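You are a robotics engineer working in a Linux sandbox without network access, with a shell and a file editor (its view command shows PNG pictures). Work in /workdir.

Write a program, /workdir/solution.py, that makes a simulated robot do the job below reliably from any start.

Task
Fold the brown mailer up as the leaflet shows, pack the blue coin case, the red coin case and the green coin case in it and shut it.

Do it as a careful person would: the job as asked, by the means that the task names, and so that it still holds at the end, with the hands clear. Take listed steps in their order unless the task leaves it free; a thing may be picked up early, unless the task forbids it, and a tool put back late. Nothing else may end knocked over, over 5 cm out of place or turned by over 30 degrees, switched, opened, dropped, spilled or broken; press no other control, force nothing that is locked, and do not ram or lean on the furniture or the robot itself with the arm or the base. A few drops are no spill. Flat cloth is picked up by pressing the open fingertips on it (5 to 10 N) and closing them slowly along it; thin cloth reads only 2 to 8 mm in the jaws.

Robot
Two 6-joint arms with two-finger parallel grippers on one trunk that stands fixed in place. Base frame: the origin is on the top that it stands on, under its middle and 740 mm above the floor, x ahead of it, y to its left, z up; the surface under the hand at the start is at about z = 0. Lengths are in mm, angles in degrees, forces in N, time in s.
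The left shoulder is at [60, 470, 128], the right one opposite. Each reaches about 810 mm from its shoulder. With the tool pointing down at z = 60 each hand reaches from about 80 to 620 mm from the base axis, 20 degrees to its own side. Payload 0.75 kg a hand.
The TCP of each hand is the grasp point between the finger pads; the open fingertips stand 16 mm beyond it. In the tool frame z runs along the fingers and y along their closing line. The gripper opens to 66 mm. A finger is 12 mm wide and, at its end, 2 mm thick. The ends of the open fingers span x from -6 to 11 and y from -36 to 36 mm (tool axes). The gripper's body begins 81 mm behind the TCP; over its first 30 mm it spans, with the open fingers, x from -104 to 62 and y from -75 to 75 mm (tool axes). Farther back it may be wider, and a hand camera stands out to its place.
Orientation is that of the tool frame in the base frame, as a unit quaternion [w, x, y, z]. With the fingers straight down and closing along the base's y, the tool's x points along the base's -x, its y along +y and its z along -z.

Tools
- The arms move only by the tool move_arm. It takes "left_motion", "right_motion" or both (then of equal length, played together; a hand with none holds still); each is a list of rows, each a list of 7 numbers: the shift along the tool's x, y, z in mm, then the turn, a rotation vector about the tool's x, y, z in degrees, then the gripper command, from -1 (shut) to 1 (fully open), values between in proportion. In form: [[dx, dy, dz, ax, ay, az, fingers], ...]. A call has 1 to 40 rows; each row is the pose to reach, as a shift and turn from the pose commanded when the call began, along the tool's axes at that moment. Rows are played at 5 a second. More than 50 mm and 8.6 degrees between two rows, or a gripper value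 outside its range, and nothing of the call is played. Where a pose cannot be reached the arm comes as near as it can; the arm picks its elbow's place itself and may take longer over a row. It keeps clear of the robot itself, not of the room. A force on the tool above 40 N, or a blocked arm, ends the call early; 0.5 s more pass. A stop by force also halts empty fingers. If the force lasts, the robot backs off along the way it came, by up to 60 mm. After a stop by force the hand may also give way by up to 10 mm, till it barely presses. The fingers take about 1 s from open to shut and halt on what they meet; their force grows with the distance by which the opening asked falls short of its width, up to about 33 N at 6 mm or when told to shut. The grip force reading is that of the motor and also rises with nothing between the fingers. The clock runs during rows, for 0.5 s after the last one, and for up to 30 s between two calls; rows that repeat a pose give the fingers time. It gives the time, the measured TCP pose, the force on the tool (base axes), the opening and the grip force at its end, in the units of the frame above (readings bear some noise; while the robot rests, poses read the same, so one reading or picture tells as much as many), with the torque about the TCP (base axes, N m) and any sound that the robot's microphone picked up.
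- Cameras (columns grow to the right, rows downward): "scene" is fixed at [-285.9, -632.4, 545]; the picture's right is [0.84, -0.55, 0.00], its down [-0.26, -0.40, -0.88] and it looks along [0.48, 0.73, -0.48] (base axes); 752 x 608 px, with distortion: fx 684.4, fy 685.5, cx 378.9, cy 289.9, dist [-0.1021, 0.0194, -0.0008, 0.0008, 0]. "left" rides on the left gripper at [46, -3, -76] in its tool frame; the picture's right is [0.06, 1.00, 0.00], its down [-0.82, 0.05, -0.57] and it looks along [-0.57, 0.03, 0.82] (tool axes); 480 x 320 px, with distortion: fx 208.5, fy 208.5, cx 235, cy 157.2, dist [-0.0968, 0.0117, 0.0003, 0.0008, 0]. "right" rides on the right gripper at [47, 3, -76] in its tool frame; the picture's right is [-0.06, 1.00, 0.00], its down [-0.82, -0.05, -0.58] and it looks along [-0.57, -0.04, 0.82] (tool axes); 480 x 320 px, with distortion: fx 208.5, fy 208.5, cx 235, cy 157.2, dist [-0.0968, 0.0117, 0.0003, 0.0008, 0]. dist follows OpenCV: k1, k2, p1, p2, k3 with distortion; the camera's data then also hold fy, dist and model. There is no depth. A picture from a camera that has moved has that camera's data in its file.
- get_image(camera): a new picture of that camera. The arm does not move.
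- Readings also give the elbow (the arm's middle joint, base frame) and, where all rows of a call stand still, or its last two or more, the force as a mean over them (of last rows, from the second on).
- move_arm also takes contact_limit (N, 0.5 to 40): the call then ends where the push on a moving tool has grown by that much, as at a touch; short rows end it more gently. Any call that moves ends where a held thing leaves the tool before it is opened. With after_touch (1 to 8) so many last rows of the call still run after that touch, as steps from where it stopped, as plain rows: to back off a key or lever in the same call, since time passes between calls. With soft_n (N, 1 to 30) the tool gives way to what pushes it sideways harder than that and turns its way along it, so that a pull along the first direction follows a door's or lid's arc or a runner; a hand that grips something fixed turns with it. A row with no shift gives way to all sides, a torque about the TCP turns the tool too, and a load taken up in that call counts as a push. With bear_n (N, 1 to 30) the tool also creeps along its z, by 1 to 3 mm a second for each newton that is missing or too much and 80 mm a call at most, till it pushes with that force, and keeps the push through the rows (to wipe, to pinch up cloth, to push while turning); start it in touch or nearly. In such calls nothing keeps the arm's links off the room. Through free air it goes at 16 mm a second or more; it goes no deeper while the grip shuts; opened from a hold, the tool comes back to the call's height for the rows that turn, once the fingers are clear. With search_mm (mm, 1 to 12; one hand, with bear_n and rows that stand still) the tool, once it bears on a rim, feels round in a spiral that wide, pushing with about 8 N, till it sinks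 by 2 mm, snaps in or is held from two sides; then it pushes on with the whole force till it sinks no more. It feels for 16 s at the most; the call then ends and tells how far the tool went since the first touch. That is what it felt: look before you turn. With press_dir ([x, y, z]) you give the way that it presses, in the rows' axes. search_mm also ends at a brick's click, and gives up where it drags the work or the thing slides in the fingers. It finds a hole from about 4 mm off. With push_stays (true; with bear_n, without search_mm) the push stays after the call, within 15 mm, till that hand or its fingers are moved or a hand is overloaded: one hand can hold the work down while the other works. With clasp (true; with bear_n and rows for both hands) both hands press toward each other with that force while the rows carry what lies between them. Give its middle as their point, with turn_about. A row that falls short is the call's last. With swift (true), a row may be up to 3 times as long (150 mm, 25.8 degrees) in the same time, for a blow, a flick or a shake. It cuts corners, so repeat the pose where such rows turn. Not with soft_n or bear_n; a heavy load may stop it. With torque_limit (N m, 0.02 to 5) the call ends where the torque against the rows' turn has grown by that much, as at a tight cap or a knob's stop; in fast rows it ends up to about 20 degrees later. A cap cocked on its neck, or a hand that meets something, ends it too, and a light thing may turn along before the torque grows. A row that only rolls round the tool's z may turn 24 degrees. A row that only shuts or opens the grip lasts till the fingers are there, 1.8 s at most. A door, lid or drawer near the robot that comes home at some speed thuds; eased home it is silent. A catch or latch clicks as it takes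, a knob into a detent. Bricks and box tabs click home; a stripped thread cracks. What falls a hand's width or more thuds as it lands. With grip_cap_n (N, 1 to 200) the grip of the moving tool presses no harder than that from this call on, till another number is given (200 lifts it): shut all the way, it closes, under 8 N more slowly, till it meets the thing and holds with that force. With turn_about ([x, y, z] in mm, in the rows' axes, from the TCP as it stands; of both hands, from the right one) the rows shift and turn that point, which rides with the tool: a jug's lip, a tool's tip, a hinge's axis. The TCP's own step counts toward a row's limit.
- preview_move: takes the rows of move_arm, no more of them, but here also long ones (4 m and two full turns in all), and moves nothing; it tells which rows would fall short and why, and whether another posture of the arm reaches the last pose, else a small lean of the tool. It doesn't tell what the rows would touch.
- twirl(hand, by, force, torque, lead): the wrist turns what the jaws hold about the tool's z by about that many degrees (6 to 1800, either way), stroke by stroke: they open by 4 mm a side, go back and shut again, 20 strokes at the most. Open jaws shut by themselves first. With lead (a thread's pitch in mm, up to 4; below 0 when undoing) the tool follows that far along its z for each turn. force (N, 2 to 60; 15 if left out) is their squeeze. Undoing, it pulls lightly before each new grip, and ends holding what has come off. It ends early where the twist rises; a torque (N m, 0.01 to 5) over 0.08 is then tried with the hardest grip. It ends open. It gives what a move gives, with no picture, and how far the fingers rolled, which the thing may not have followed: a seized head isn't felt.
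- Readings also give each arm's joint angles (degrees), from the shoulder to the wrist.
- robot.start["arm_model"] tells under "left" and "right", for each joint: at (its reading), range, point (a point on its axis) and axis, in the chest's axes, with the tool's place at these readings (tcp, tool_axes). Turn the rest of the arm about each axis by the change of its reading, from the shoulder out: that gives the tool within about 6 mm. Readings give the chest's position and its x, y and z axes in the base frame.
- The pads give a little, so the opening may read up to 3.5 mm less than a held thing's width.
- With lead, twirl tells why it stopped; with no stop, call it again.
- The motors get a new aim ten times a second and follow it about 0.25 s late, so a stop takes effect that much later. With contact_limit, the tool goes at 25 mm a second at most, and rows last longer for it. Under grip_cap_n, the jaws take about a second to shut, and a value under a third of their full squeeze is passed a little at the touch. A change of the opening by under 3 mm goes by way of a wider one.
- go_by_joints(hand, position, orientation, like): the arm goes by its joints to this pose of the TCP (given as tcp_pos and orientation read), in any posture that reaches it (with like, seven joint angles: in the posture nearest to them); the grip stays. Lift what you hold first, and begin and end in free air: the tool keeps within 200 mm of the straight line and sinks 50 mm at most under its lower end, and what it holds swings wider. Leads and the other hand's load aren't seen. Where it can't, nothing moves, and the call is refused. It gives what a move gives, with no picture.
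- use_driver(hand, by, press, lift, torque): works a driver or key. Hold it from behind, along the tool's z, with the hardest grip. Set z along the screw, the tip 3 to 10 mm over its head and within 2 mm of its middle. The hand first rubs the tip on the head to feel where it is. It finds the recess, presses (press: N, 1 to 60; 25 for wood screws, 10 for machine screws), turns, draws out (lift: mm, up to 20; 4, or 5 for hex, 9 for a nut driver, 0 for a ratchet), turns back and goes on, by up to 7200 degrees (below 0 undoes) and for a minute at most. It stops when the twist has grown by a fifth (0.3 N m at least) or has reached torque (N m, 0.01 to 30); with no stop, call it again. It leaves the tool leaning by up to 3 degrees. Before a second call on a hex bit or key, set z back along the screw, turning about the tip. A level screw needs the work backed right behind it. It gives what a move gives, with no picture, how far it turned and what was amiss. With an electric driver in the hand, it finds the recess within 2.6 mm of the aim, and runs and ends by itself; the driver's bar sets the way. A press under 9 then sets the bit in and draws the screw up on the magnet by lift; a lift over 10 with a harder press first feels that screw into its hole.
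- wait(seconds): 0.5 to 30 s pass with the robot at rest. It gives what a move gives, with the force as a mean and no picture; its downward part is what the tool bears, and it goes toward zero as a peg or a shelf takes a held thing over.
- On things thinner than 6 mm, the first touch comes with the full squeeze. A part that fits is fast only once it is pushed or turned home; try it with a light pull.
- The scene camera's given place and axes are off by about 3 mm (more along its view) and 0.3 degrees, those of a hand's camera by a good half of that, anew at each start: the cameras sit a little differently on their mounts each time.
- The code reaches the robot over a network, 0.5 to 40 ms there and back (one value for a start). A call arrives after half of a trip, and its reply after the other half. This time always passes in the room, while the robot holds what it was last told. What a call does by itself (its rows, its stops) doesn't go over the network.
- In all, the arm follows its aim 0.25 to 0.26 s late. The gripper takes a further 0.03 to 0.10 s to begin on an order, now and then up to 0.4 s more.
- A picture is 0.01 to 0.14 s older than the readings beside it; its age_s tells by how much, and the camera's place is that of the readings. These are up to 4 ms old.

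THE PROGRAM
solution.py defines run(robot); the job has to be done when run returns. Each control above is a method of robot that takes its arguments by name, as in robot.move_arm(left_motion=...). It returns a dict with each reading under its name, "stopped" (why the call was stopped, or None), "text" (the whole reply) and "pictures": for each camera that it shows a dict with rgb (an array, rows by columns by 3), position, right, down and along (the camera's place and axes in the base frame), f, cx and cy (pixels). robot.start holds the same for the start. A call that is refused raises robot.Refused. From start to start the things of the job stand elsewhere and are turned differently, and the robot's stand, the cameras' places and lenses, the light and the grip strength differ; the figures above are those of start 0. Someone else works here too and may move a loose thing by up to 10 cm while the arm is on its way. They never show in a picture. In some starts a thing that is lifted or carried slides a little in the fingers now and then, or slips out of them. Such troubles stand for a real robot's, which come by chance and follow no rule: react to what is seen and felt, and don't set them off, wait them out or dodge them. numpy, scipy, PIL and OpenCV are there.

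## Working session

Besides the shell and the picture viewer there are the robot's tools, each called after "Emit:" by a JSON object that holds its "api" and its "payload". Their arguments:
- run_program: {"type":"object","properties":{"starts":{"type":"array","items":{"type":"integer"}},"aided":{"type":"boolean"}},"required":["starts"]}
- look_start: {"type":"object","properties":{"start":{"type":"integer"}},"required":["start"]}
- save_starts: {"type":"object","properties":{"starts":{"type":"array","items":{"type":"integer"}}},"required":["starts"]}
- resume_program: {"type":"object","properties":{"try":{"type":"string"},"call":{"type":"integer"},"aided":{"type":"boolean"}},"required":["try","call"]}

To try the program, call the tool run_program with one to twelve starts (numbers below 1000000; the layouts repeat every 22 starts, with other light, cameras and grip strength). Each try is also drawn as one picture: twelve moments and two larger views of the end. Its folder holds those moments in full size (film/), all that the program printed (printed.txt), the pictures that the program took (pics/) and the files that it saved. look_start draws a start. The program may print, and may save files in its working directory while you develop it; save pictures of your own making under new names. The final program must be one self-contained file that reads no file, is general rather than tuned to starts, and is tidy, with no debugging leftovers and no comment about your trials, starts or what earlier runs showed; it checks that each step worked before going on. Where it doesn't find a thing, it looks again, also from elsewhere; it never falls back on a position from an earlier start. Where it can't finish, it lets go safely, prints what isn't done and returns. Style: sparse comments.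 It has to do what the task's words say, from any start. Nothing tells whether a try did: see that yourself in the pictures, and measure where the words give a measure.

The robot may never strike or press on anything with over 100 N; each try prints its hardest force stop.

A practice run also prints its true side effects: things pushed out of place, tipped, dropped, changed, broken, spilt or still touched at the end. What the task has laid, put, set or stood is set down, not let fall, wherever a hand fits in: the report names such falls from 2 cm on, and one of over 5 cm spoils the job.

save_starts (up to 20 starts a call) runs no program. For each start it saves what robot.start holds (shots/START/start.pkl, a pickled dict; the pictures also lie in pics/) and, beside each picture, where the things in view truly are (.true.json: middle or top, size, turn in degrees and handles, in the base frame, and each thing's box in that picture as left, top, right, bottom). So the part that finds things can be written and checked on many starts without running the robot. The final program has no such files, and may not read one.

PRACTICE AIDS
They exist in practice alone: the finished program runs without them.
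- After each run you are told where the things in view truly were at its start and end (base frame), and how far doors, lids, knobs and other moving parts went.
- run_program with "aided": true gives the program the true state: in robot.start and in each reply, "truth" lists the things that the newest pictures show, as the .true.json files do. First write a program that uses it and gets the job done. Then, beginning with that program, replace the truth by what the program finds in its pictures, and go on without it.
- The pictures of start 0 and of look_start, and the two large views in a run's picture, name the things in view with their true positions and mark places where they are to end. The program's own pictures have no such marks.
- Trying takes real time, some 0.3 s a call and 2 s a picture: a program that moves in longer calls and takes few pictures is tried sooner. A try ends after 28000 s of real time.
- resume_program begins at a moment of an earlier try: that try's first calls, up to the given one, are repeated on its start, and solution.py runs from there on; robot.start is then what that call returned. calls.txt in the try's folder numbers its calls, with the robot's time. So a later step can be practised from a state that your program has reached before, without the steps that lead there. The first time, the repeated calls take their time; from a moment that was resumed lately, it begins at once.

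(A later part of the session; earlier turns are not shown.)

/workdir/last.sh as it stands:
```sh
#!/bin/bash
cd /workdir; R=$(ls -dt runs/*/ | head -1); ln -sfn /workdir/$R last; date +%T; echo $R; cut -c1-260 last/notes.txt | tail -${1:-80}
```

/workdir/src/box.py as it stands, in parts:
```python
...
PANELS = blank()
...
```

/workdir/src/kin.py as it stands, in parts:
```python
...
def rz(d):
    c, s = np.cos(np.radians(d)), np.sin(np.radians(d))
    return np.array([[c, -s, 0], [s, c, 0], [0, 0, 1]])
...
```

Emit:
{"api": "resume_program", "payload": {"try": "048_start7", "call": 339, "aided": true}}

```text
start 7: the program ran to its end; ended at 489 s after 77 calls; force stops 0; side effects: none; picture: runs/049_start7/film.png
truly, at the start (base frame, mm): brown mailer middle [127.0, 150.0, 2.0], turned -85.0 degrees; blue coin case middle [214.0, -195.0, 12.0], turned 118.0 degrees; brown mailer inside top [131.0, 151.0, 3.0], turned -85.0 degrees; red coin case middle [137.0, -232.0, 12.0], turned 110.0 degrees; green coin case middle [60.0, -268.0, 12.0], turned 121.0 degrees; brown mailer right lid wing middle [305.0, 63.0, 2.0], turned to -0.0 degrees (shut 90.0, open 0.0); brown mailer right back ear middle [221.0, 44.0, 2.0], turned to -0.0 degrees (shut 90.0, open 0.0); brown tray middle [460.0, -230.0, 15.0], turned -90.0 degrees; brown mailer right wall top middle [142.0, -4.0, 2.0], turned to -0.0 degrees (shut 90.0, open 0.0); brown mailer right outer wall middle [139.0, 28.0, 2.0], turned to 0.0 degrees (shut 90.0, open 0.0); brown mailer right inner wall middle [145.0, -35.0, 2.0], turned to -0.0 degrees (shut 90.0, open 0.0); brown mailer lid middle [294.0, 166.0, 2.0], turned to 0.4 degrees (shut 90.0, open 0.0); brown mailer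 back wall middle [212.0, 158.0, 2.0], turned to 0.2 degrees (shut 90.0, open 0.0); red cloth middle [432.0, 130.0, 10.0], its own corners [[385.0, 322.0, 1.0], [374.0, -63.0, 1.0], [503.0, -63.0, 1.0], [478.0, 325.0, 2.0]], 41% lying open; brown mailer tuck flap middle [373.0, 173.0, 3.0], turned to 0.1 degrees (shut 90.0, open 0.0); grey goods tray middle [137.0, -232.0, 6.0], turned 115.0 degrees
truly, at the end (base frame, mm): brown mailer middle [198.0, 129.0, 2.0], turned -109.0 degrees; brown mailer back wall middle [251.0, 111.0, 31.0], turned to 88.3 degrees (shut 90.0, open 0.0); brown mailer lid middle [201.0, 128.0, 59.0], turned to 91.8 degrees (shut 90.0, open 0.0); brown mailer tuck flap middle [149.0, 146.0, 34.0], turned to 87.0 degrees (shut 90.0, open 0.0); brown mailer front wall middle [144.0, 148.0, 30.0], turned to 85.8 degrees (shut 90.0, open 0.0); brown mailer right lid wing middle [175.0, 54.0, 38.0], turned to 99.9 degrees (shut 90.0, open 0.0); brown mailer right wall top middle [169.0, 44.0, 60.0], turned to 79.3 degrees (shut 90.0, open 0.0); brown mailer right inner wall middle [170.0, 47.0, 32.0], turned to 99.9 degrees (shut 90.0, open 0.0); brown mailer right outer wall middle [168.0, 41.0, 31.0], turned to 89.6 degrees (shut 90.0, open 0.0); brown mailer left wall top middle [227.0, 214.0, 60.0], turned to 77.8 degrees (shut 90.0, open 0.0); brown mailer right front ear middle [138.0, 54.0, 31.0], turned to 89.5 degrees (shut 90.0, open 0.0); brown mailer left inner wall middle [226.0, 211.0, 32.0], turned to 101.4 degrees (shut 90.0, open 0.0); brown mailer left outer wall middle [228.0, 217.0, 31.0], turned to 89.6 degrees (shut 90.0, open 0.0); red cloth middle [432.0, 135.0, 7.0], its own corners [[352.0, 305.0, 3.0], [335.0, -10.0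, 2.0], [485.0, -71.0, 1.0], [510.0, 318.0, 2.0]], 57% lying open; leaflet middle [629.0, 137.0, 133.0], turned -90.0 degrees; brown tray middle [460.0, -230.0, 15.0], turned -90.0 degrees
truly, parts that move: brown mailer right lid wing turns from 90 (shut) to 0 (open) degrees: -0 at the start, -0 to 172 on the way, 99.9 at the end; brown mailer right back ear turns from 90 (shut) to 0 (open) degrees: -0 at the start, -0 to 90 on the way, 89.5 at the end; brown mailer right wall top turns from 90 (shut) to 0 (open) degrees: -0 at the start, -0 to 80.8 on the way, 79.3 at the end; brown mailer right outer wall turns from 90 (shut) to 0 (open) degrees: 0 at the start, 0 to 90.4 on the way, 89.6 at the end; brown mailer right inner wall turns from 90 (shut) to 0 (open) degrees: -0 at the start, -0 to 102 on the way, 99.9 at the end; brown mailer lid turns from 90 (shut) to 0 (open) degrees: 0.4 at the start, 0.4 to 91.8 on the way, 91.8 at the end; brown mailer back wall turns from 90 (shut) to 0 (open) degrees: 0.2 at the start, 0.2 to 88.3 on the way, 88.3 at the end; brown mailer tuck flap turns from 90 (shut) to 0 (open) degrees: 0.1 at the start, -1.2 to 98.5 on the way, 87 at the end
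```

```bash
cd /workdir && ./last.sh 120 | grep -v -E '^       (blue|red|green)' | sed -E 's/[LR](back|front) ear=[0-9.]+ //g; s/[LR]outer=[0-9.]+ //g'
```

```text
02:58:48
runs/049_start7/
== right_wing 339 395.0
[345] side pinched t=402.5 [224.0, 151.0, 2.0] -89.0 0 front=86.4 Linner=101.1 Lwing=90.8 Ltop=79.2 Rinner=101.6 Rtop=78.8
       l tip [-6.9 88.9 37.5] miss [ 1.1 -1.  -0.1] F [ 0.6 -4.2  0.3] gap 8.4 shift [ 0.   0.  -3.1]
       r tip [-13.2 -86.9  26.2] miss [-1.1  2.2 -3.1] F [0.4 5.3 6.9] gap 8.4 shift [ 6.  -3.5 -7.1]
[350] before wing t=409.4 [225.0, 153.0, 2.0] -89.0 0 back=85.0 front=86.4 Linner=101.1 Lwing=90.7 Ltop=79.3 lid=6.5 Rtop=77.1
       l tip [-7.3 87.6 37.7] miss [1.3 0.9 0.1] F [-1.5 -3.   6.3] gap 8.4 shift [ 0.   0.  -3.1]
       r tip [  75.3 -168.6  115.6] miss [ 1.5 -1.6  1.2] F [-6.1 -5.   0.2] gap 0.1 shift [ 6.  -3.5 -7.1]
[352] wing 45 t=411.8 [223.0, 153.0, 2.0] -90.0 0 front=86.4 Linner=101.1 Lwing=90.7 Ltop=79.3 Rinner=101.4 Rwing=33.8 Rtop=77.8
       l tip [-8.3 85.8 37.7] miss [1.3 1.  0.1] F [-2.1 -0.9  7.3] gap 8.5 shift [ 0.   0.  -3.1]
       r tip [  48.1 -115.2  105.7] miss [ 8.2 -2.   0.8] F [ 9.4  3.5 -2.4] gap 29.8 shift [ 6.  -3.5 -7.1]
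[354] wing 90 t=413.1 [221.0, 153.0, 3.0] -91.0 1 Linner=101.1 Lwing=90.7 Ltop=79.3 lid=14.7 Rinner=99.9 Rwing=92.5 Rtop=79.3
       l tip [-8.5 86.7 37.5] miss [ 1.1  1.9 -0.1] F [-2.2  0.6  7.5] gap 8.7 shift [ 0.   0.  -3.1]
       r tip [ 47.7 -88.5 106.3] miss [ 3.  -4.  -2.1] F [ -1.9 -10.4   1.5] gap 60.2 shift [ 6.  -3.5 -7.1]
[357] wing held t=419.6 [225.0, 155.0, 2.0] -89.0 0 front=86.4 Linner=101.3 Lwing=90.7 Ltop=79.1 lid=7.8 Rwing=172.0 Rtop=79.3 tuck=1.1
       l tip [-7.8 87.8 37.3] miss [ 1.9  3.1 -0.2] F [-1.3  0.3  8.1] gap 8.6 shift [ 0.   0.  -3.1]
       r tip [ 59.  -44.3 113.6] miss [ 4.7 -1.1  0.7] F [-2.  -6.3  1.9] gap 10.3 shift [ 6.  -3.5 -7.1]
[359] wing 130 t=421.1 [225.0, 155.0, 2.0] -89.0 0 front=86.4 Linner=101.3 Lwing=90.7 Ltop=79.1 lid=7.3 Rwing=133.3 Rtop=79.3 tuck=1.1
       l tip [-7.7 87.6 37.4] miss [ 2.   2.9 -0.2] F [-0.5 -0.6  6.3] gap 8.4 shift [ 0.   0.  -3.1]
       r tip [ 45.9 -56.9 111.5] miss [-0.8  0.5 -0.8] F [ 3.8  8.2 -3.6] gap 37.8 shift [ 6.  -3.5 -7.1]
[361] wing 105 t=422.7 [225.0, 155.0, 2.0] -89.0 0 front=86.4 Linner=101.3 Lwing=90.7 Ltop=79.1 lid=7.3 Rinner=99.9 Rwing=109.8 Rtop=79.3
       l tip [-7.7 87.6 37.4] miss [ 2.   2.9 -0.2] F [-0.5  0.   6.9] gap 8.4 shift [ 0.   0.  -3.1]
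       r tip [ 44.1 -73.7 109.2] miss [ 0.6 -0.1 -0.9] F [ 4.6  6.9 -3.7] gap 52.7 shift [ 6.  -3.5 -7.1]
[363] wing off t=424.1 [225.0, 155.0, 2.0] -89.0 0 front=86.4 Linner=101.3 Lwing=90.7 Ltop=79.1 lid=7.3 Rinner=99.9 Rwing=100.1 Rtop=79.3
       l tip [-7.7 87.6 37.4] miss [ 2.   2.8 -0.2] F [-2.  -0.4  7.4] gap 8.4 shift [ 0.   0.  -3.1]
       r tip [ 44.3 -87.5 115.7] miss [ 0.7  0.7 -1. ] F [ 4.1  7.7 -2.6] gap 52.7 shift [ 6.  -3.5 -7.1]
[365] wing free t=425.4 [225.0, 155.0, 2.0] -89.0 0 back=88.0 front=86.4 Linner=101.3 Lwing=90.7 Ltop=79.1 lid=7.3 Rwing=100.1 Rtop=79.3
       l tip [-7.7 87.6 37.3] miss [ 2.   2.8 -0.3] F [-1.4 -0.2  6.6] gap 8.4 shift [ 0.   0.  -3.1]
       r tip [  44.3 -141.2  140.8] miss [ 0.8  1.6 -0.9] F [ 3.7  7.4 -2.8] gap 52.7 shift [ 6.  -3.5 -7.1]
== to_closing 365 425.4
[369] shifted t=430.3 [200.0, 127.0, 2.0] -109.0 0 back=88.0 front=86.4 Linner=101.5 Lwing=90.6 Ltop=78.8 lid=7.3 Rinner=99.9 Rwing=100.0
       l tip [-9.6 84.5 37.5] miss [ 0.   1.8 -0.1] F [-3.1  0.5 13.7] gap 8.4 shift [ 0.   0.  -3.1]
       r tip [ 150.  -127.3  129.9] miss [ 1.   0.1 -0.1] F [-3.9 -5.9 -0.3] gap 49.5 shift [ 6.  -3.5 -7.1]
[372] backstop t=435.3 [200.0, 127.0, 2.0] -109.0 0 back=88.0 front=86.4 Linner=101.6 Lwing=90.6 Ltop=78.8 lid=7.3 Rinner=99.9 Rwing=100.0
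       l tip [-6.1 85.2 37.4] miss [ 0.2  1.7 -0.2] F [-1.2  1.1 14.1] gap 8.4 shift [ 0.   0.  -3.1]
       r tip [ 69.4 -14.3  37. ] miss [ 0.2 -0.3 -0.4] F [ 6.3 17.2 -1.7] gap 49.5 shift [ 6.  -3.5 -7.1]
== tuck 374 438.2
[376] over tuck t=441.1 [200.0, 127.0, 2.0] -109.0 0 back=88.0 front=86.4 Lwing=90.6 lid=7.3 Rinner=99.9 Rwing=100.0 Rtop=79.3 tuck=1.1
       l tip [ 41.    0.7 241.8] miss [0.3 0.7 0.5] F [-6.4  6.  -6.4] gap 40.0 shift [ 0.   0.  -3.1]
       r tip [ 68.8 -15.   38.3] miss [-0.4 -1.   0.9] F [ 4.4 14.6 -2.3] gap 49.5 shift [ 6.  -3.5 -7.1]
[378] tuck pinched t=444.1 [200.0, 127.0, 2.0] -109.0 0 back=88.0 front=86.4 Lwing=90.6 lid=8.0 Rinner=99.9 Rwing=100.0 Rtop=79.3 tuck=-1.2
       l tip [ 44.9   0.6 183.6] miss [-0.8  0.6 -2.9] F [ 0.4 -1.5  6.1] gap 1.6 shift [ 0.   0.  -3.1]
       r tip [ 68.3 -15.   38.9] miss [-1.  -1.   1.5] F [ 3.1 10.3 -2.2] gap 49.5 shift [ 6.  -3.5 -7.1]
[380] tuck 50 t=446.5 [200.0, 129.0, 2.0] -108.0 0 back=88.0 front=86.4 Lwing=90.6 lid=8.1 Rinner=99.9 Rwing=100.0 Rtop=79.3 tuck=46.2
       l tip [ 30.2  -0.1 178.1] miss [-0.9 -0.1  0.1] F [-1.  -0.7  3.2] gap 2.0 shift [ 0.   0.  -3.1]
       r tip [ 69.1 -14.8  39.8] miss [-0.2 -0.8  2.4] F [ 3.6  9.3 -1.3] gap 49.5 shift [ 6.  -3.5 -7.1]
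[383] tuck held t=451.1 [200.0, 128.0, 2.0] -107.0 1 back=88.0 front=86.4 Lwing=90.6 lid=4.2 Rinner=99.9 Rwing=100.0 Rtop=79.3 tuck=98.5
       l tip [ 33.8  -2.3 162.1] miss [-2.2 -2.3 -1.2] F [-3.3  4.4  3.1] gap 1.7 shift [ 0.   0.  -3.1]
       r tip [ 70.4 -14.8  41. ] miss [ 1.1 -0.8  3.6] F [ 5.3  7.7 -2.3] gap 49.5 shift [ 6.  -3.5 -7.1]
[386] tuck free t=455.4 [199.0, 128.0, 2.0] -107.0 0 back=88.0 front=86.4 Lwing=90.6 lid=6.4 Rinner=99.9 Rwing=100.0 Rtop=79.3 tuck=53.8
       l tip [-22.2   0.1 201.7] miss [0.7 0.1 0.5] F [ 1.7  0.2 -5. ] gap 39.8 shift [ 0.   0.  -3.1]
       r tip [ 68.6 -14.6  41.8] miss [-0.7 -0.6  4.4] F [ 2.9  6.3 -1.9] gap 49.5 shift [ 6.  -3.5 -7.1]
== close 386 455.4
[388] over lid t=457.7 [199.0, 128.0, 2.0] -107.0 0 back=88.0 front=86.4 Lwing=90.6 lid=6.4 Rinner=99.9 Rwing=100.0 Rtop=79.3 tuck=53.8
       l tip [ 62.3  -1.3 193.3] miss [-0.7 -0.9  1.1] F [-10.    6.3  -3.9] gap 49.7 shift [ 0.   0.  -3.1]
       r tip [ 69.1 -17.5  42.3] miss [-0.9 -0.5  4.9] F [ 2.8  6.3 -1.4] gap 49.5 shift [ 6.  -3.5 -7.1]
[391] closing 1 t=460.2 [199.0, 128.0, 2.0] -107.0 0 back=88.0 front=86.4 Linner=101.4 Lwing=90.6 Ltop=77.8 lid=22.9 Rinner=99.9 Rwing=100.0 Rtop=79.3 tuck=80.1
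       l tip [ 15.9  -0.1 149.7] miss [0.7 0.  3.4] F [ 6.9 -5.1  5.1] gap 50.0 shift [ 0.   0.  -3.1]
       r tip [ 68.8 -17.9  43.1] miss [-1.2 -0.9  5.7] F [ 2.5  6.3 -1.7] gap 49.5 shift [ 6.  -3.5 -7.1]
[394] closing 2 t=462.2 [199.0, 128.0, 2.0] -107.0 0 back=88.1 front=86.4 Linner=101.4 Ltop=77.8 lid=47.7 Rwing=100.0 Rtop=79.3 tuck=92.2
       l tip [-14.8  -0.8 118.3] miss [-1.6 -1.   3. ] F [ 2.9 -5.5  4.9] gap 50.0 shift [ 0.   0.  -3.1]
       r tip [ 68.8 -17.8  43.6] miss [-1.2 -0.7  6.2] F [ 2.9  5.7 -2. ] gap 49.5 shift [ 6.  -3.5 -7.1]
[397] closing 3 t=463.8 [201.0, 128.0, 2.0] -109.0 0 back=88.1 front=86.4 Ltop=77.8 lid=65.3 Rwing=100.0 Rtop=79.3 tuck=94.6
       l tip [-29.   -1.6  91. ] miss [-2.2 -2.1  4.2] F [-3.9 -0.  11.7] gap 50.0 shift [ 0.   0.  -3.1]
       r tip [ 70.1 -17.6  43.9] miss [ 0.1 -0.5  6.5] F [ 3.2  5.4 -2.3] gap 49.5 shift [ 6.  -3.5 -7.1]
[400] closing 4 t=465.1 [201.0, 128.0, 2.0] -109.0 0 back=88.2 front=85.9 Ltop=77.8 lid=73.7 Rinner=99.9 Rwing=99.9 Rtop=79.3 tuck=96.4
       l tip [-32.1  -1.7  69.5] miss [ 0.3 -2.2  3.6] F [ 0.5 -1.5  7.1] gap 49.9 shift [ 0.   0.  -3.1]
       r tip [ 70.3 -17.6  44.2] miss [ 0.3 -0.6  6.8] F [ 2.9  4.9 -2.4] gap 49.5 shift [ 6.  -3.5 -7.1]
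== press_lid 400 465.1
[403] rolled t=466.7 [200.0, 128.0, 2.0] -109.0 0 back=88.2 front=85.9 Ltop=77.8 lid=76.1 Rwing=99.9 Rtop=79.3 tuck=95.8
       l tip [-30.8  -0.4  69.8] miss [ 0.8 -0.1  1.7] F [-4.8  5.8  2.6] gap 51.3 shift [ 0.   0.  -3.1]
       r tip [ 69.7 -17.5  44.4] miss [-0.3 -0.4  7. ] F [ 3.4  4.6 -0.7] gap 49.5 shift [ 6.  -3.5 -7.1]
[406] pressed t=468.2 [198.0, 129.0, 2.0] -109.0 0 back=88.3 front=85.9 Linner=101.4 Ltop=77.8 lid=90.9 Rinner=99.9 Rwing=99.9 Rtop=79.3 tuck=87.8
       l tip [-39.9   0.6  54.4] miss [1.8 0.9 0.4] F [-1.9  4.6  2.1] gap 65.2 shift [ 0.   0.  -3.1]
       r tip [ 68.7 -17.5  44.9] miss [-1.3 -0.5  7.5] F [ 1.8  4.6 -1.4] gap 49.5 shift [ 6.  -3.5 -7.1]
[410] eased t=476.3 [198.0, 129.0, 2.0] -109.0 0 back=88.3 front=85.8 Linner=101.4 Ltop=77.8 lid=91.8 Rinner=99.9 Rwing=99.9 Rtop=79.3 tuck=87.0
       l tip [-40.4   0.1  71.7] miss [ 1.3  0.3 -0.3] F [ 0.2  0.6 -5.6] gap 64.5 shift [ 0.   0.  -3.1]
       r tip [ 67.8 -17.2  46.3] miss [-2.2 -0.1  8.9] F [ 0.7  3.3 -0.9] gap 49.5 shift [ 6.  -3.5 -7.1]
[416] done t=489.4 [198.0, 129.0, 2.0] -109.0 0 back=88.3 front=85.8 Linner=101.4 Ltop=77.8 lid=91.8 Rinner=99.9 Rwing=99.9 Rtop=79.3 tuck=87.0
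       l tip [-39.4  -2.3 144.9] miss [ 2.4 -2.   2.9] F [ 1.2 -1.6 -2. ] gap 64.5 shift [ 0.   0.  -3.1]
       r tip [106.7 -30.8  77.3] miss [ 0.9 -1.7  7.2] F [ 2.1  5.2 -1.9] gap 49.5 shift [ 6.  -3.5 -7.1]
== end 416 489.4
```

View /workdir/runs/049_start7/film.png

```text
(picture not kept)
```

```bash
cd /workdir && cat an3.py; cp -r src src_v1; python3 - <<'E'
import pickle,glob
for r in sorted(glob.glob('runs/*/marks.pkl')):
    m=pickle.load(open(r,'rb')); print(r.split('/')[1],len(m),m[0][:2] if m else '',m[-1][:2] if m else '')
E
```

```text
import pickle,sys
exec(open('src/kin.py').read());exec(open('src/cam.py').read())
from scipy.optimize import least_squares
from scipy.ndimage import map_coordinates, gaussian_filter1d
np.set_printoptions(precision=2,suppress=True,linewidth=170)
def flat_model():
    S=[]
    for u,w in((-55.5,85),(55.5,85),(113.4,78),(221.1,72)): S.append(((u,-w),(u,w),'c',3))
    for s in(1,-1):
        for v,a,b in((93.4,-13,13),(154.7,-48,48),(89.8,60,108),(89.8,-60,-108),(82,122,208)): S.append(((a,v*s),(b,v*s),'c',3))
        for a,b in OUT: S.append(((a[0],a[1]*s),(b[0],b[1]*s),'e',2))
    return S
OUT=[((165,131.3),(195,131.3)),((200,125),(214,88)),((160,130),(146,120)),((144,118.5),(130,108.5)),((128,106),(120,96)),((62,140.5),(92,140.5)),((95,138.5),(108.5,118)),((109.5,114),(111,93)),((-62,140),(-92,140)),((-96,137),(-107.5,116)),((-112,15),(-112,85)),((226,76.5),(250,76.5)),((-12,208),(12,208)),((52.3,165),(50.6,205)),((-52.3,165),(-50.6,205))]
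def samples(S,step=5):
    P=[];T=[];K=[]
    for a,b,k,z in S:
        a=np.r_[a,z];b=np.r_[b,z];L=np.linalg.norm(b-a);n=max(2,int(L/step))
        for t in(np.arange(n)+.5)/n: P.append(a+(b-a)*t);T.append((b-a)/L);K.append(k=='c')
    return np.array(P),np.array(T),np.array(K)
def fit(cam,P,T,K,p,C,ranges=(14,9,6,4,3,3),prior=(8,4)):
    L=np.log(cam.rgb.astype(np.float32)+8)
    dark=cv2.dilate((cam.rgb.max(2)<75).astype(np.uint8),np.ones((9,9)))
    x=np.zeros(6); N=np.cross(T,[0,0,1])
    pose=lambda x:(p+x[:3],vec2R(x[3:])@C)
    for rg in ranges:
        off=np.arange(-rg-5,rg+5.01,.5)
        G=P[:,None,None]+N[:,None,None]*off[None,:,None,None]+T[:,None,None]*np.array([-3,-1.5,0,1.5,3])[None,None,:,None]
        uv=cam.project(G,*pose(x))
        ok=(uv[...,0]>1)&(uv[...,0]<cam.w-2)&(uv[...,1]>1)&(uv[...,1]<cam.h-2)
        u=uv.reshape(len(P),-1,2).astype(np.float32)
        I=cv2.remap(L,u[...,0],u[...,1],cv2.INTER_LINEAR).reshape(*uv.shape[:3],3).mean(2)
        ok&=cv2.remap(dark,u[...,0],u[...,1],cv2.INTER_NEAREST).reshape(uv.shape[:3])==0
        ok=ok.all((1,2))
        val=gaussian_filter1d(I.mean(2),4,axis=1,order=2)*16
        edge=np.linalg.norm(gaussian_filter1d(I,2,axis=1,order=1),axis=2)*2
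        resp=np.where(K[:,None],val,edge*.5)[:,10:-10]; o=off[10:-10]
        j=np.argmax(resp*np.exp(-.5*(o/rg)**2),1); r=resp[np.arange(len(P)),j]
        ok&=(r>.006)&(j>0)&(j<len(o)-1)
        tgt=cam.project(P+N*o[j][:,None],*pose(x))[ok]
        def res(x):
            a=cam.project(P[ok],*pose(x));b=cam.project(P[ok]+T[ok],*pose(x))-a
            b/=np.linalg.norm(b,axis=1,keepdims=True)+1e-9
            d=tgt-a
            return np.r_[d[:,0]*b[:,1]-d[:,1]*b[:,0],x[:3]/prior[0],x[3:]/prior[1]]
        x=least_squares(res,x,loss='cauchy',f_scale=max(.7,rg/5)).x
    e=res(x)[:-6]
    return x,pose(x),(ok.sum(),(abs(e)<1).sum())
def fit_log(path,B,c0):
    log=pickle.load(open(path,'rb'))
    P,T,K=samples(flat_model())
    out=[]
    for kind,h,c,r in log:
        if kind=='go': last=r
        if kind!='pic': continue
        cam=Cam(r['pictures'][h])
        best=None
        for dz in(0,-8,-16):
            x,pose,n=fit(cam,P@B.T+c0,T@B.T,K,cam.p+[0,0,dz],cam.C); x[2]+=dz
            if best is None or n[1]>best[2][1]: best=x,pose,n
        out.append((h,last,cam,*best))
    return out
if __name__=='__main__':
    B=rz(5.3);c0=np.array([127,150.3,0])
    out=fit_log('runs/004_start7/log.pkl',B,c0)
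    U,V=np.meshgrid(np.arange(290,-130,-.3),np.arange(240,-240,-.3),indexing='ij')
    acc=np.zeros((*U.shape,3));W=np.zeros(U.shape)+1e-9
    for h,r,cam,x,pose,n in out:
        tcp=np.array(r[h+'_tcp_pos']); t2=pose[0]+vec2R(x[3:])@(tcp-cam.p)
        print(h[0],tcp,int(r[h+'_finger_gap']),'dtcp',t2-tcp,'drot',x[3:],'tool',q2R(r[h+'_orientation']).T@x[3:],int(n[0]),int(n[1]),joints(r,h).round(0))
        if n[1]<.75*n[0] or n[1]<50 or h!='left': continue
        X=np.stack([U,V,0*U+3],-1)@B.T+c0
        uv=cam.project(X,*pose).astype(np.float32)
        im=cv2.remap(cam.rgb,uv[...,0],uv[...,1],cv2.INTER_LINEAR)
        m=cv2.erode((cam.rgb.max(2)>85).astype(np.uint8),np.ones((5,5)))
        d=X-pose[0]; w=cv2.remap(m,uv[...,0],uv[...,1],cv2.INTER_NEAREST)*(100/np.linalg.norm(d,axis=2))**6
        acc+=im*w[...,None];W+=w
    im=(acc/W[...,None]).clip(0,255).astype(np.uint8)
    cv2.imwrite('v/mosaic.png',im[...,::-1])
    for u in range(-120,290,20):
        cv2.putText(im,str(u),(0,int((290-u)/.3)),0,.5,(0,0,255))
        for v in range(-220,240,20): cv2.circle(im,(int(round((240-v)/.3)),int(round((290-u)/.3))),1,(0,0,255),-1)
    for v in range(-220,240,20): cv2.putText(im,str(v),(int((240-v)/.3),1390),0,.5,(0,0,255))
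    cv2.imwrite('v/a.png',im[...,::-1])
014_start7 0  
015_start7 11 (1, 'start') (87, 'lid free')
016_start7 6 (1, 'start') (38, 'error')
017_start7 14 (1, 'start') (82, 'error')
018_start7 8 (1, 'start') (42, 'error')
019_start7 16 (24, 'holding') (84, 'back')
020_start7 8 (1, 'start') (46, 'error')
021_start7 7 (22, 'holding') (49, 'error')
022_start7 10 (21, 'before') (71, 'lean 5')
023_start7 6 (21, 'holding') (42, 'error')
024_start7 16 (21, 'before') (63, 'after')
025_start7 6 (22, 'holding') (43, 'error')
026_start7 7 (21, 'before') (43, 'after')
027_start7 9 (22, 'before') (49, 'after')
028_start7 6 (22, 'holding') (40, 'error')
029_start7 8 (22, 'holding') (46, 'error')
030_start7 8 (22, 'holding') (45, 'error')
031_start7 5 (21, 'holding') (37, 'error')
032_start7 11 (1, 'start') (38, 'error')
033_start7 15 (30, 'holding') (83, 'error')
034_start17 23 (1, 'start') (107, 'error')
034_start5 20 (1, 'start') (110, 'error')
034_start7 21 (1, 'start') (106, 'lid free')
035_start17 5 (1, 'start') (22, 'drawn')
035_start6 16 (1, 'start') (40, 'F 26 turn')
036_start14 7 (1, 'start') (36, 'error')
036_start17 5 (1, 'start') (24, 'error')
036_start7 23 (1, 'start') (109, 'lid free')
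037_start7 21 (113, 'begin') (169, 'error')
038_start7 6 (146, 'before flap') (159, 'error')
039_start7 12 (146, 'before flap') (172, 'error')
040_start7 1 (146, 'error') (146, 'error')
041_start7 16 (147, 'shifted') (184, 'side free')
042_start7 31 (116, 'behind') (200, 'side free')
043_start7 25 (141, 'before back ear') (200, 'side free')
044_start7 15 (174, 'before flap') (205, 'side free')
045_start7 9 (192, 'squeezed') (217, 'error')
046_start7 9 (192, 'squeezed') (220, 'error')
047_start7 27 (192, 'squeezed') (266, 'side free')
048_start7 47 (270, 'shifted') (395, 'closing 4')
049_start7 25 (345, 'side pinched') (416, 'done')
```

```bash
cd /workdir && cat > data.py <<'E'
"""Logged hand pictures with readings and truth."""
import pickle,glob,json,numpy as np
def name_of(k):
    k=k.replace('brown mailer ','')
    s=1 if k.startswith('left ') else -1 if k.startswith('right ') else 0
    n={'outer wall':'outer','inner wall':'inner','wall top':'top','lid wing':'wing','back wall':'back','front wall':'front','tuck flap':'tuck'}.get(k.split(' ',1)[1] if s else k,k.split(' ',1)[1] if s else k)
    return (n,s) if s else n
def load(run):
    d=glob.glob(f'/workdir/runs/{run}*')[0]; log=pickle.load(open(d+'/log.pkl','rb')); marks=pickle.load(open(d+'/marks.pkl','rb'))
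    notes=open(d+'/notes.txt').read().split('\n'); n0=int([l for l in notes if l.startswith('==')][0].split()[2])
    tags={m[0]:m for m in marks}; out=[]; last=log[0][2]; ang={}; place=None
    for i,(name,kw,r) in enumerate(log):
        for t in r.get('truth') or []:
            if 'now' in t and t['name'].startswith('brown mailer'): ang[name_of(t['name'])]=t['now']
            if t['name']=='brown mailer': place=t
        if name!='get_image':
            last=r; continue
        m=next((tags[k] for k in range(n0+i,n0+i+3) if k in tags),None)
        out.append(dict(run=d.split('/')[-1],n=n0+i,tag=m and m[1],cam=kw['camera'],pic=r['pictures'][kw['camera']],read=last,truth=r.get('truth'),angles=dict(ang),box=place,mark=m))
    return out
E
python3 - <<'E'
from data import *
from PIL import Image
D=load('036_start7')+load('042')+load('047')
for i,d in enumerate(D): print(i,d['run'][:3],d['n'],d['cam'],d['tag'],end=' | ')
print(D[5]['truth'][:4]); print({k:v for k,v in D[5]['pic'].items() if k!='rgb'})
E
```

```text
0 036 1 scene start | 1 036 14 left cloth held | 2 036 16 right drawn out | 3 036 17 scene drawn out | 4 036 19 right drawn out | 5 036 20 scene drawn out | 6 036 26 left drawn out | 7 036 27 scene drawn out | 8 036 33 left dragged by [10. 71.] | 9 036 35 left dragged by [-8.1 -3. ] | 10 036 46 right holding | 11 036 47 left holding | 12 036 49 left begun | 13 036 52 left held | 14 036 55 left front free | 15 036 61 left pinched | 16 036 63 left shifted to [ 55. 194.  21.] | 17 036 74 left half | 18 036 76 left top | 19 036 77 right top | 20 036 82 left creased | 21 036 83 right creased | 22 036 86 left released | 23 036 87 right released | 24 036 92 left side held | 25 036 93 right side held | 26 036 95 left under | 27 036 97 left lid 45 | 28 036 98 right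 lid 45 | 29 036 100 left lid 100 | 30 036 101 right lid 100 | 31 036 104 left lid held | 32 036 105 right lid held | 33 036 108 left lid free | 34 036 109 right lid free | 35 042 116 left behind | 36 042 119 left back held | 37 042 120 right back held | 38 042 123 left back free | 39 042 124 right back free | 40 042 127 right begin | 41 042 128 scene begin | 42 042 136 left pinched | 43 042 138 left shifted to [152. 193.  39.] | 44 042 141 right before back ear | 45 042 143 right back ear 90 | 46 042 146 right back ear held | 47 042 149 right back ear free | 48 042 152 left shifted | 49 042 153 right lean | 50 042 156 right ear pinched | 51 042 158 right ear down | 52 042 161 right back righted | 53 042 162 scene back righted | 54 042 164 right before front ear | 55 042 166 right front ear 90 | 56 042 169 right front ear held | 57 042 172 right front ear free | 58 042 174 right before flap | 59 042 177 right lifted | 60 042 180 right hooked | 61 042 182 right flap up | 62 042 183 left flap up | 63 042 185 right rolled | 64 042 187 right astride | 65 042 189 right half down | 66 042 191 right down | 67 042 193 right squeezed | 68 042 195 right pressed | 69 042 197 right opened | 70 042 199 right side free | 71 042 200 left side free | 72 047 192 right squeezed | 73 047 194 right rocked out | 74 047 196 right rocked in | 75 047 200 right side free | 76 047 204 right seated | 77 047 206 right after seat | 78 047 214 right side pinched | 79 047 217 right shifted | 80 047 220 left before back ear | 81 047 222 left back ear 90 | 82 047 225 left back ear held | 83 047 228 left back ear free | 84 047 230 left before front ear | 85 047 232 left front ear 90 | 86 047 235 left front ear held | 87 047 238 left front ear free | 88 047 240 left before flap | 89 047 243 left lifted |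 90 047 246 left hooked | 91 047 248 left flap up | 92 047 249 right flap up | 93 047 251 left rolled | 94 047 253 left astride | 95 047 255 left half down | 96 047 258 left squeezed | 97 047 260 left rocked out | 98 047 262 left rocked in | 99 047 266 left side free | [{'name': 'brown mailer', 'centre': [17.0, 143.0, 2.0], 'size': [186.0, 111.0, 3.0], 'yaw': -80.0, 'tilt': 0, 'foot_top_z': [0.0, 3.0]}, {'name': 'blue coin case', 'centre': [214.0, -195.0, 12.0], 'size': [84.0, 46.0, 16.0], 'yaw': 118.0, 'tilt': 0, 'foot_top_z': [4.0, 20.0]}, {'name': 'brown mailer inside', 'top': [21.0, 144.0, 3.0], 'size': [142.0, 84.0], 'yaw': -80.0}, {'name': 'green coin case', 'centre': [60.0, -268.0, 12.0], 'size': [44.0, 44.0, 16.0], 'yaw': 121.0, 'tilt': 0, 'foot_top_z': [4.0, 20.0]}]
{'position': array([ -68.9, -173.3, 1051.1]), 'right': array([ 0.6681, -0.744 ,  0.    ]), 'down': array([-0.7169, -0.6438, -0.2674]), 'along': array([ 0.199 ,  0.1787, -0.9636]), 'f': 475.7, 'cx': 378.9, 'cy': 289.9, 'fy': 476.4, 'dist': array([-0.1021,  0.0194, -0.0008,  0.0008,  0.    ]), 'model': 'radial', 'age_s': 0.115}
```

```bash
cd /workdir && cat > sheet.py <<'E'
import cv2,numpy as np
def sheet(ims,cols,out='/workdir/v/a.png',sc=1.,labels=None):
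    ims=[cv2.resize(np.ascontiguousarray(i),None,fx=sc,fy=sc,interpolation=cv2.INTER_AREA if sc<1 else cv2.INTER_CUBIC) for i in ims]
    h=max(i.shape[0] for i in ims); w=max(i.shape[1] for i in ims); W=np.zeros((h*-(-len(ims)//cols),w*cols,3),np.uint8)
    for k,i in enumerate(ims):
        if labels: cv2.putText(i,str(labels[k]),(3,i.shape[0]-6),0,.45,(0,255,255),1)
        W[k//cols*h:k//cols*h+i.shape[0],k%cols*w:k%cols*w+i.shape[1]]=i
    cv2.imwrite(out,W[...,::-1])
E
python3 - <<'E'
from data import *
from sheet import *
D=load('036_start7')+load('042')+load('047')
I=[6,10,11,14,22,24,33,35,38,40,44,47,49,52,54,58,70,80,84,88]
sheet([D[i]['pic']['rgb'] for i in I],4,labels=[f"{i} {D[i]['cam'][0]} {D[i]['tag']}" for i in I])
E
```

```text
(no output)
```

View /workdir/v/a.png

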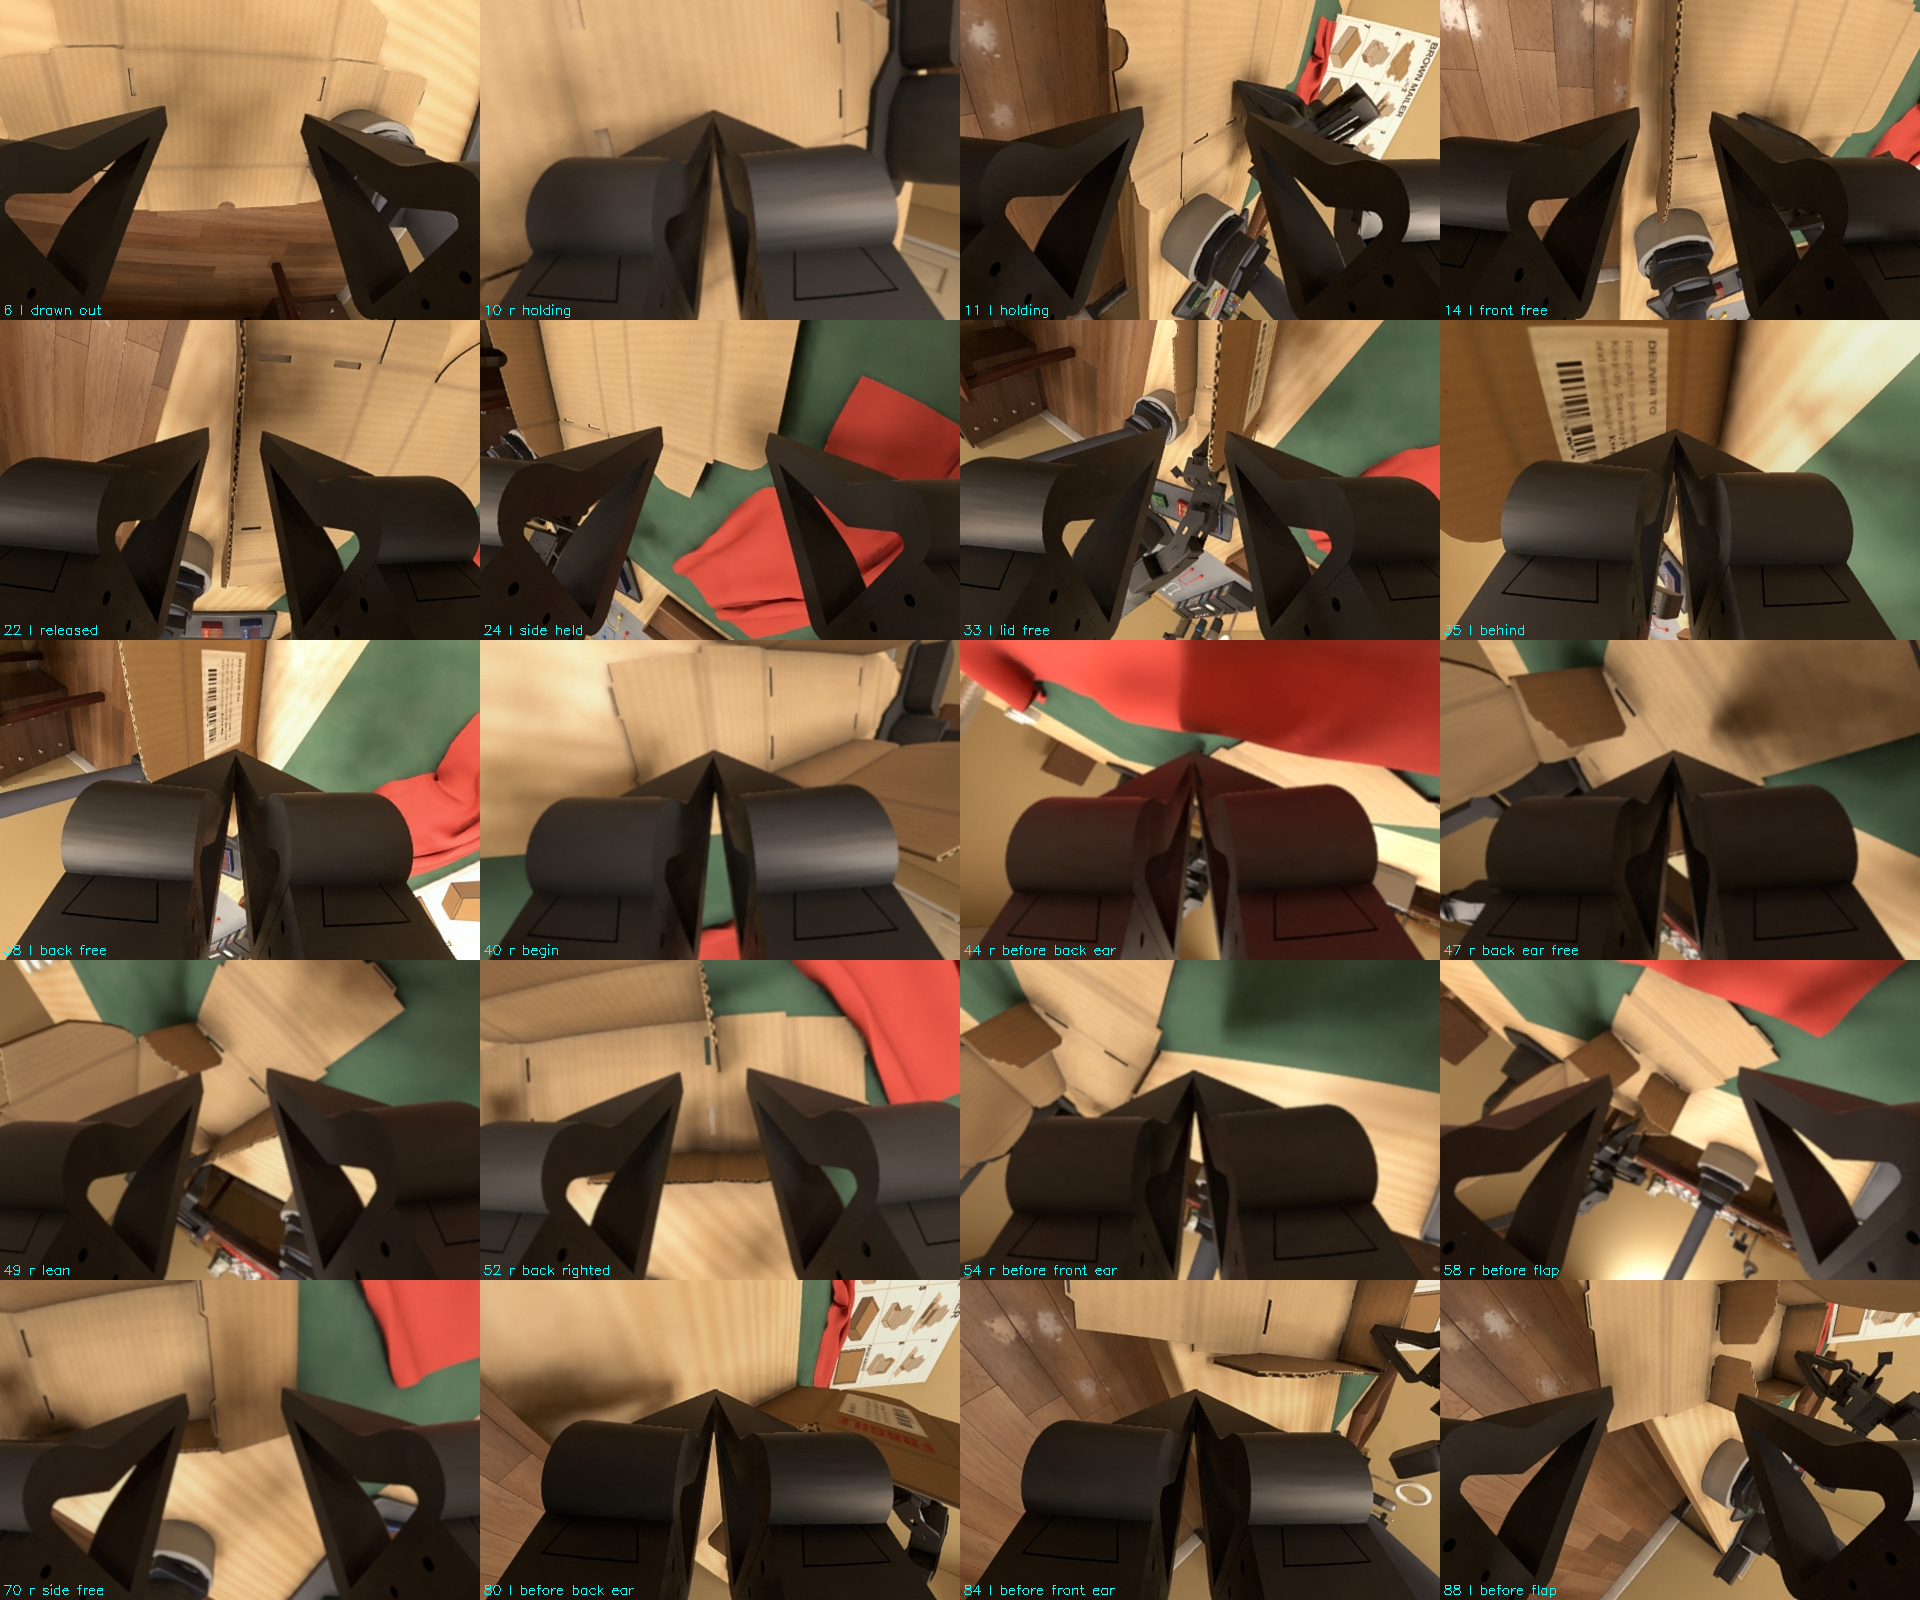

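```bash
cd /workdir && python3 - <<'E'
import cv2,numpy as np
exec(open('src/kin.py').read());exec(open('src/box.py').read())
im=cv2.imread('v/mosaic.png'); print(im.shape)
g=im.astype(np.float32); g=np.clip((g-cv2.GaussianBlur(g,(0,0),40))*2.5+g*.5+60,0,255).astype(np.uint8)
px=lambda u,v:(int(round((240-v)/.3)),int(round((290-u)/.3)))
for n,(p,at,w,o) in PANELS.items():
    for u,v in o: cv2.circle(g,px(u,v),2,(255,0,0),-1)
cv2.imwrite('v/a.png',g)
E
python3 - <<'E'
import json,glob,numpy as np
exec(open('/workdir/src/kin.py').read())
from data import name_of
E
cd /workdir; python3 - <<'E'
import json,glob,numpy as np
exec(open('/workdir/src/kin.py').read())
from data import name_of
acc={}
for n in range(20):
    seen={}
    for f in glob.glob(f'shots/{n}/**/*.true.json',recursive=True):
        d=json.load(open(f)); d=d if isinstance(d,list) else d.get('things',d)
        for t in d: seen[t['name']]=t
    if 'brown mailer' not in seen: continue
    m=seen['brown mailer']; B=rz(m['yaw']+90)
    for k,t in seen.items():
        if 'pivot' in t and 'mailer' in k:
            acc.setdefault(name_of(k),[]).append(np.r_[B.T@(np.array(t['pivot'])-m['centre']),B.T@(np.array(t['centre'])-m['centre'])])
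    print(m['size'],end=' ')
print()
for k,v in acc.items(): print(k,len(v),np.mean(v,0).round(1),np.std(v,0).round(1))
E
```

```text
(1400, 1600, 3)
[186.0, 111.0, 3.0] [186.0, 111.0, 3.0] [186.0, 111.0, 3.0] [186.0, 111.0, 3.0] [186.0, 111.0, 3.0] [186.0, 111.0, 3.0] [186.0, 111.0, 3.0] [186.0, 111.0, 3.0] [186.0, 111.0, 3.0] [186.0, 111.0, 3.0] [186.0, 111.0, 3.0] [186.0, 111.0, 3.0] [186.0, 111.0, 3.0] [186.0, 111.0, 3.0] [186.0, 111.0, 3.0] [186.0, 111.0, 3.0] [186.0, 111.0, 3.0] [186.0, 111.0, 3.0] [186.0, 111.0, 3.0] [186.0, 111.0, 3.0] 
('wing', -1) 18 [ 165.9  -81.7    0.   168.5 -102.9    0. ] [0.5 0.9 0.  0.8 0.9 0. ]
('back ear', -1) 17 [  85.5  -89.8    0.    83.3 -114.2    0. ] [0.7 0.5 0.  0.7 0.5 0. ]
('inner', -1) 10 [   0.6 -158.2    0.     0.6 -186.4    0. ] [1.1 0.4 0.  1.3 0.5 0. ]
('top', -1) 10 [   0.6 -151.1    0.     0.3 -155.     0. ] [1.  0.3 0.  1.2 0.4 0. ]
('outer', -1) 11 [   0.4  -93.5    0.     0.7 -122.5    0. ] [0.5 0.3 0.  0.8 0.4 0. ]
lid 19 [113.4   0.2   0.  167.5   0.3   0. ] [0.4 0.6 0.  0.3 0.9 0. ]
tuck 20 [221.1   0.3   0.3 246.6   0.4   0.3] [0.4 1.2 0.5 0.3 1.3 0.5]
back 14 [55.5  0.1  0.  84.7  0.2  0. ] [0.4 0.4 0.  0.4 0.4 0. ]
('wing', 1) 12 [165.5  82.4   0.  167.9 103.7   0. ] [0.5 1.  0.  0.5 0.9 0. ]
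('back ear', 1) 7 [ 84.9  89.8   0.   83.  114.5   0. ] [0.5 0.5 0.  0.6 0.5 0. ]
('outer', 1) 1 [ -0.   93.4   0.    0.5 122.2   0. ] [0. 0. 0. 0. 0. 0.]
```

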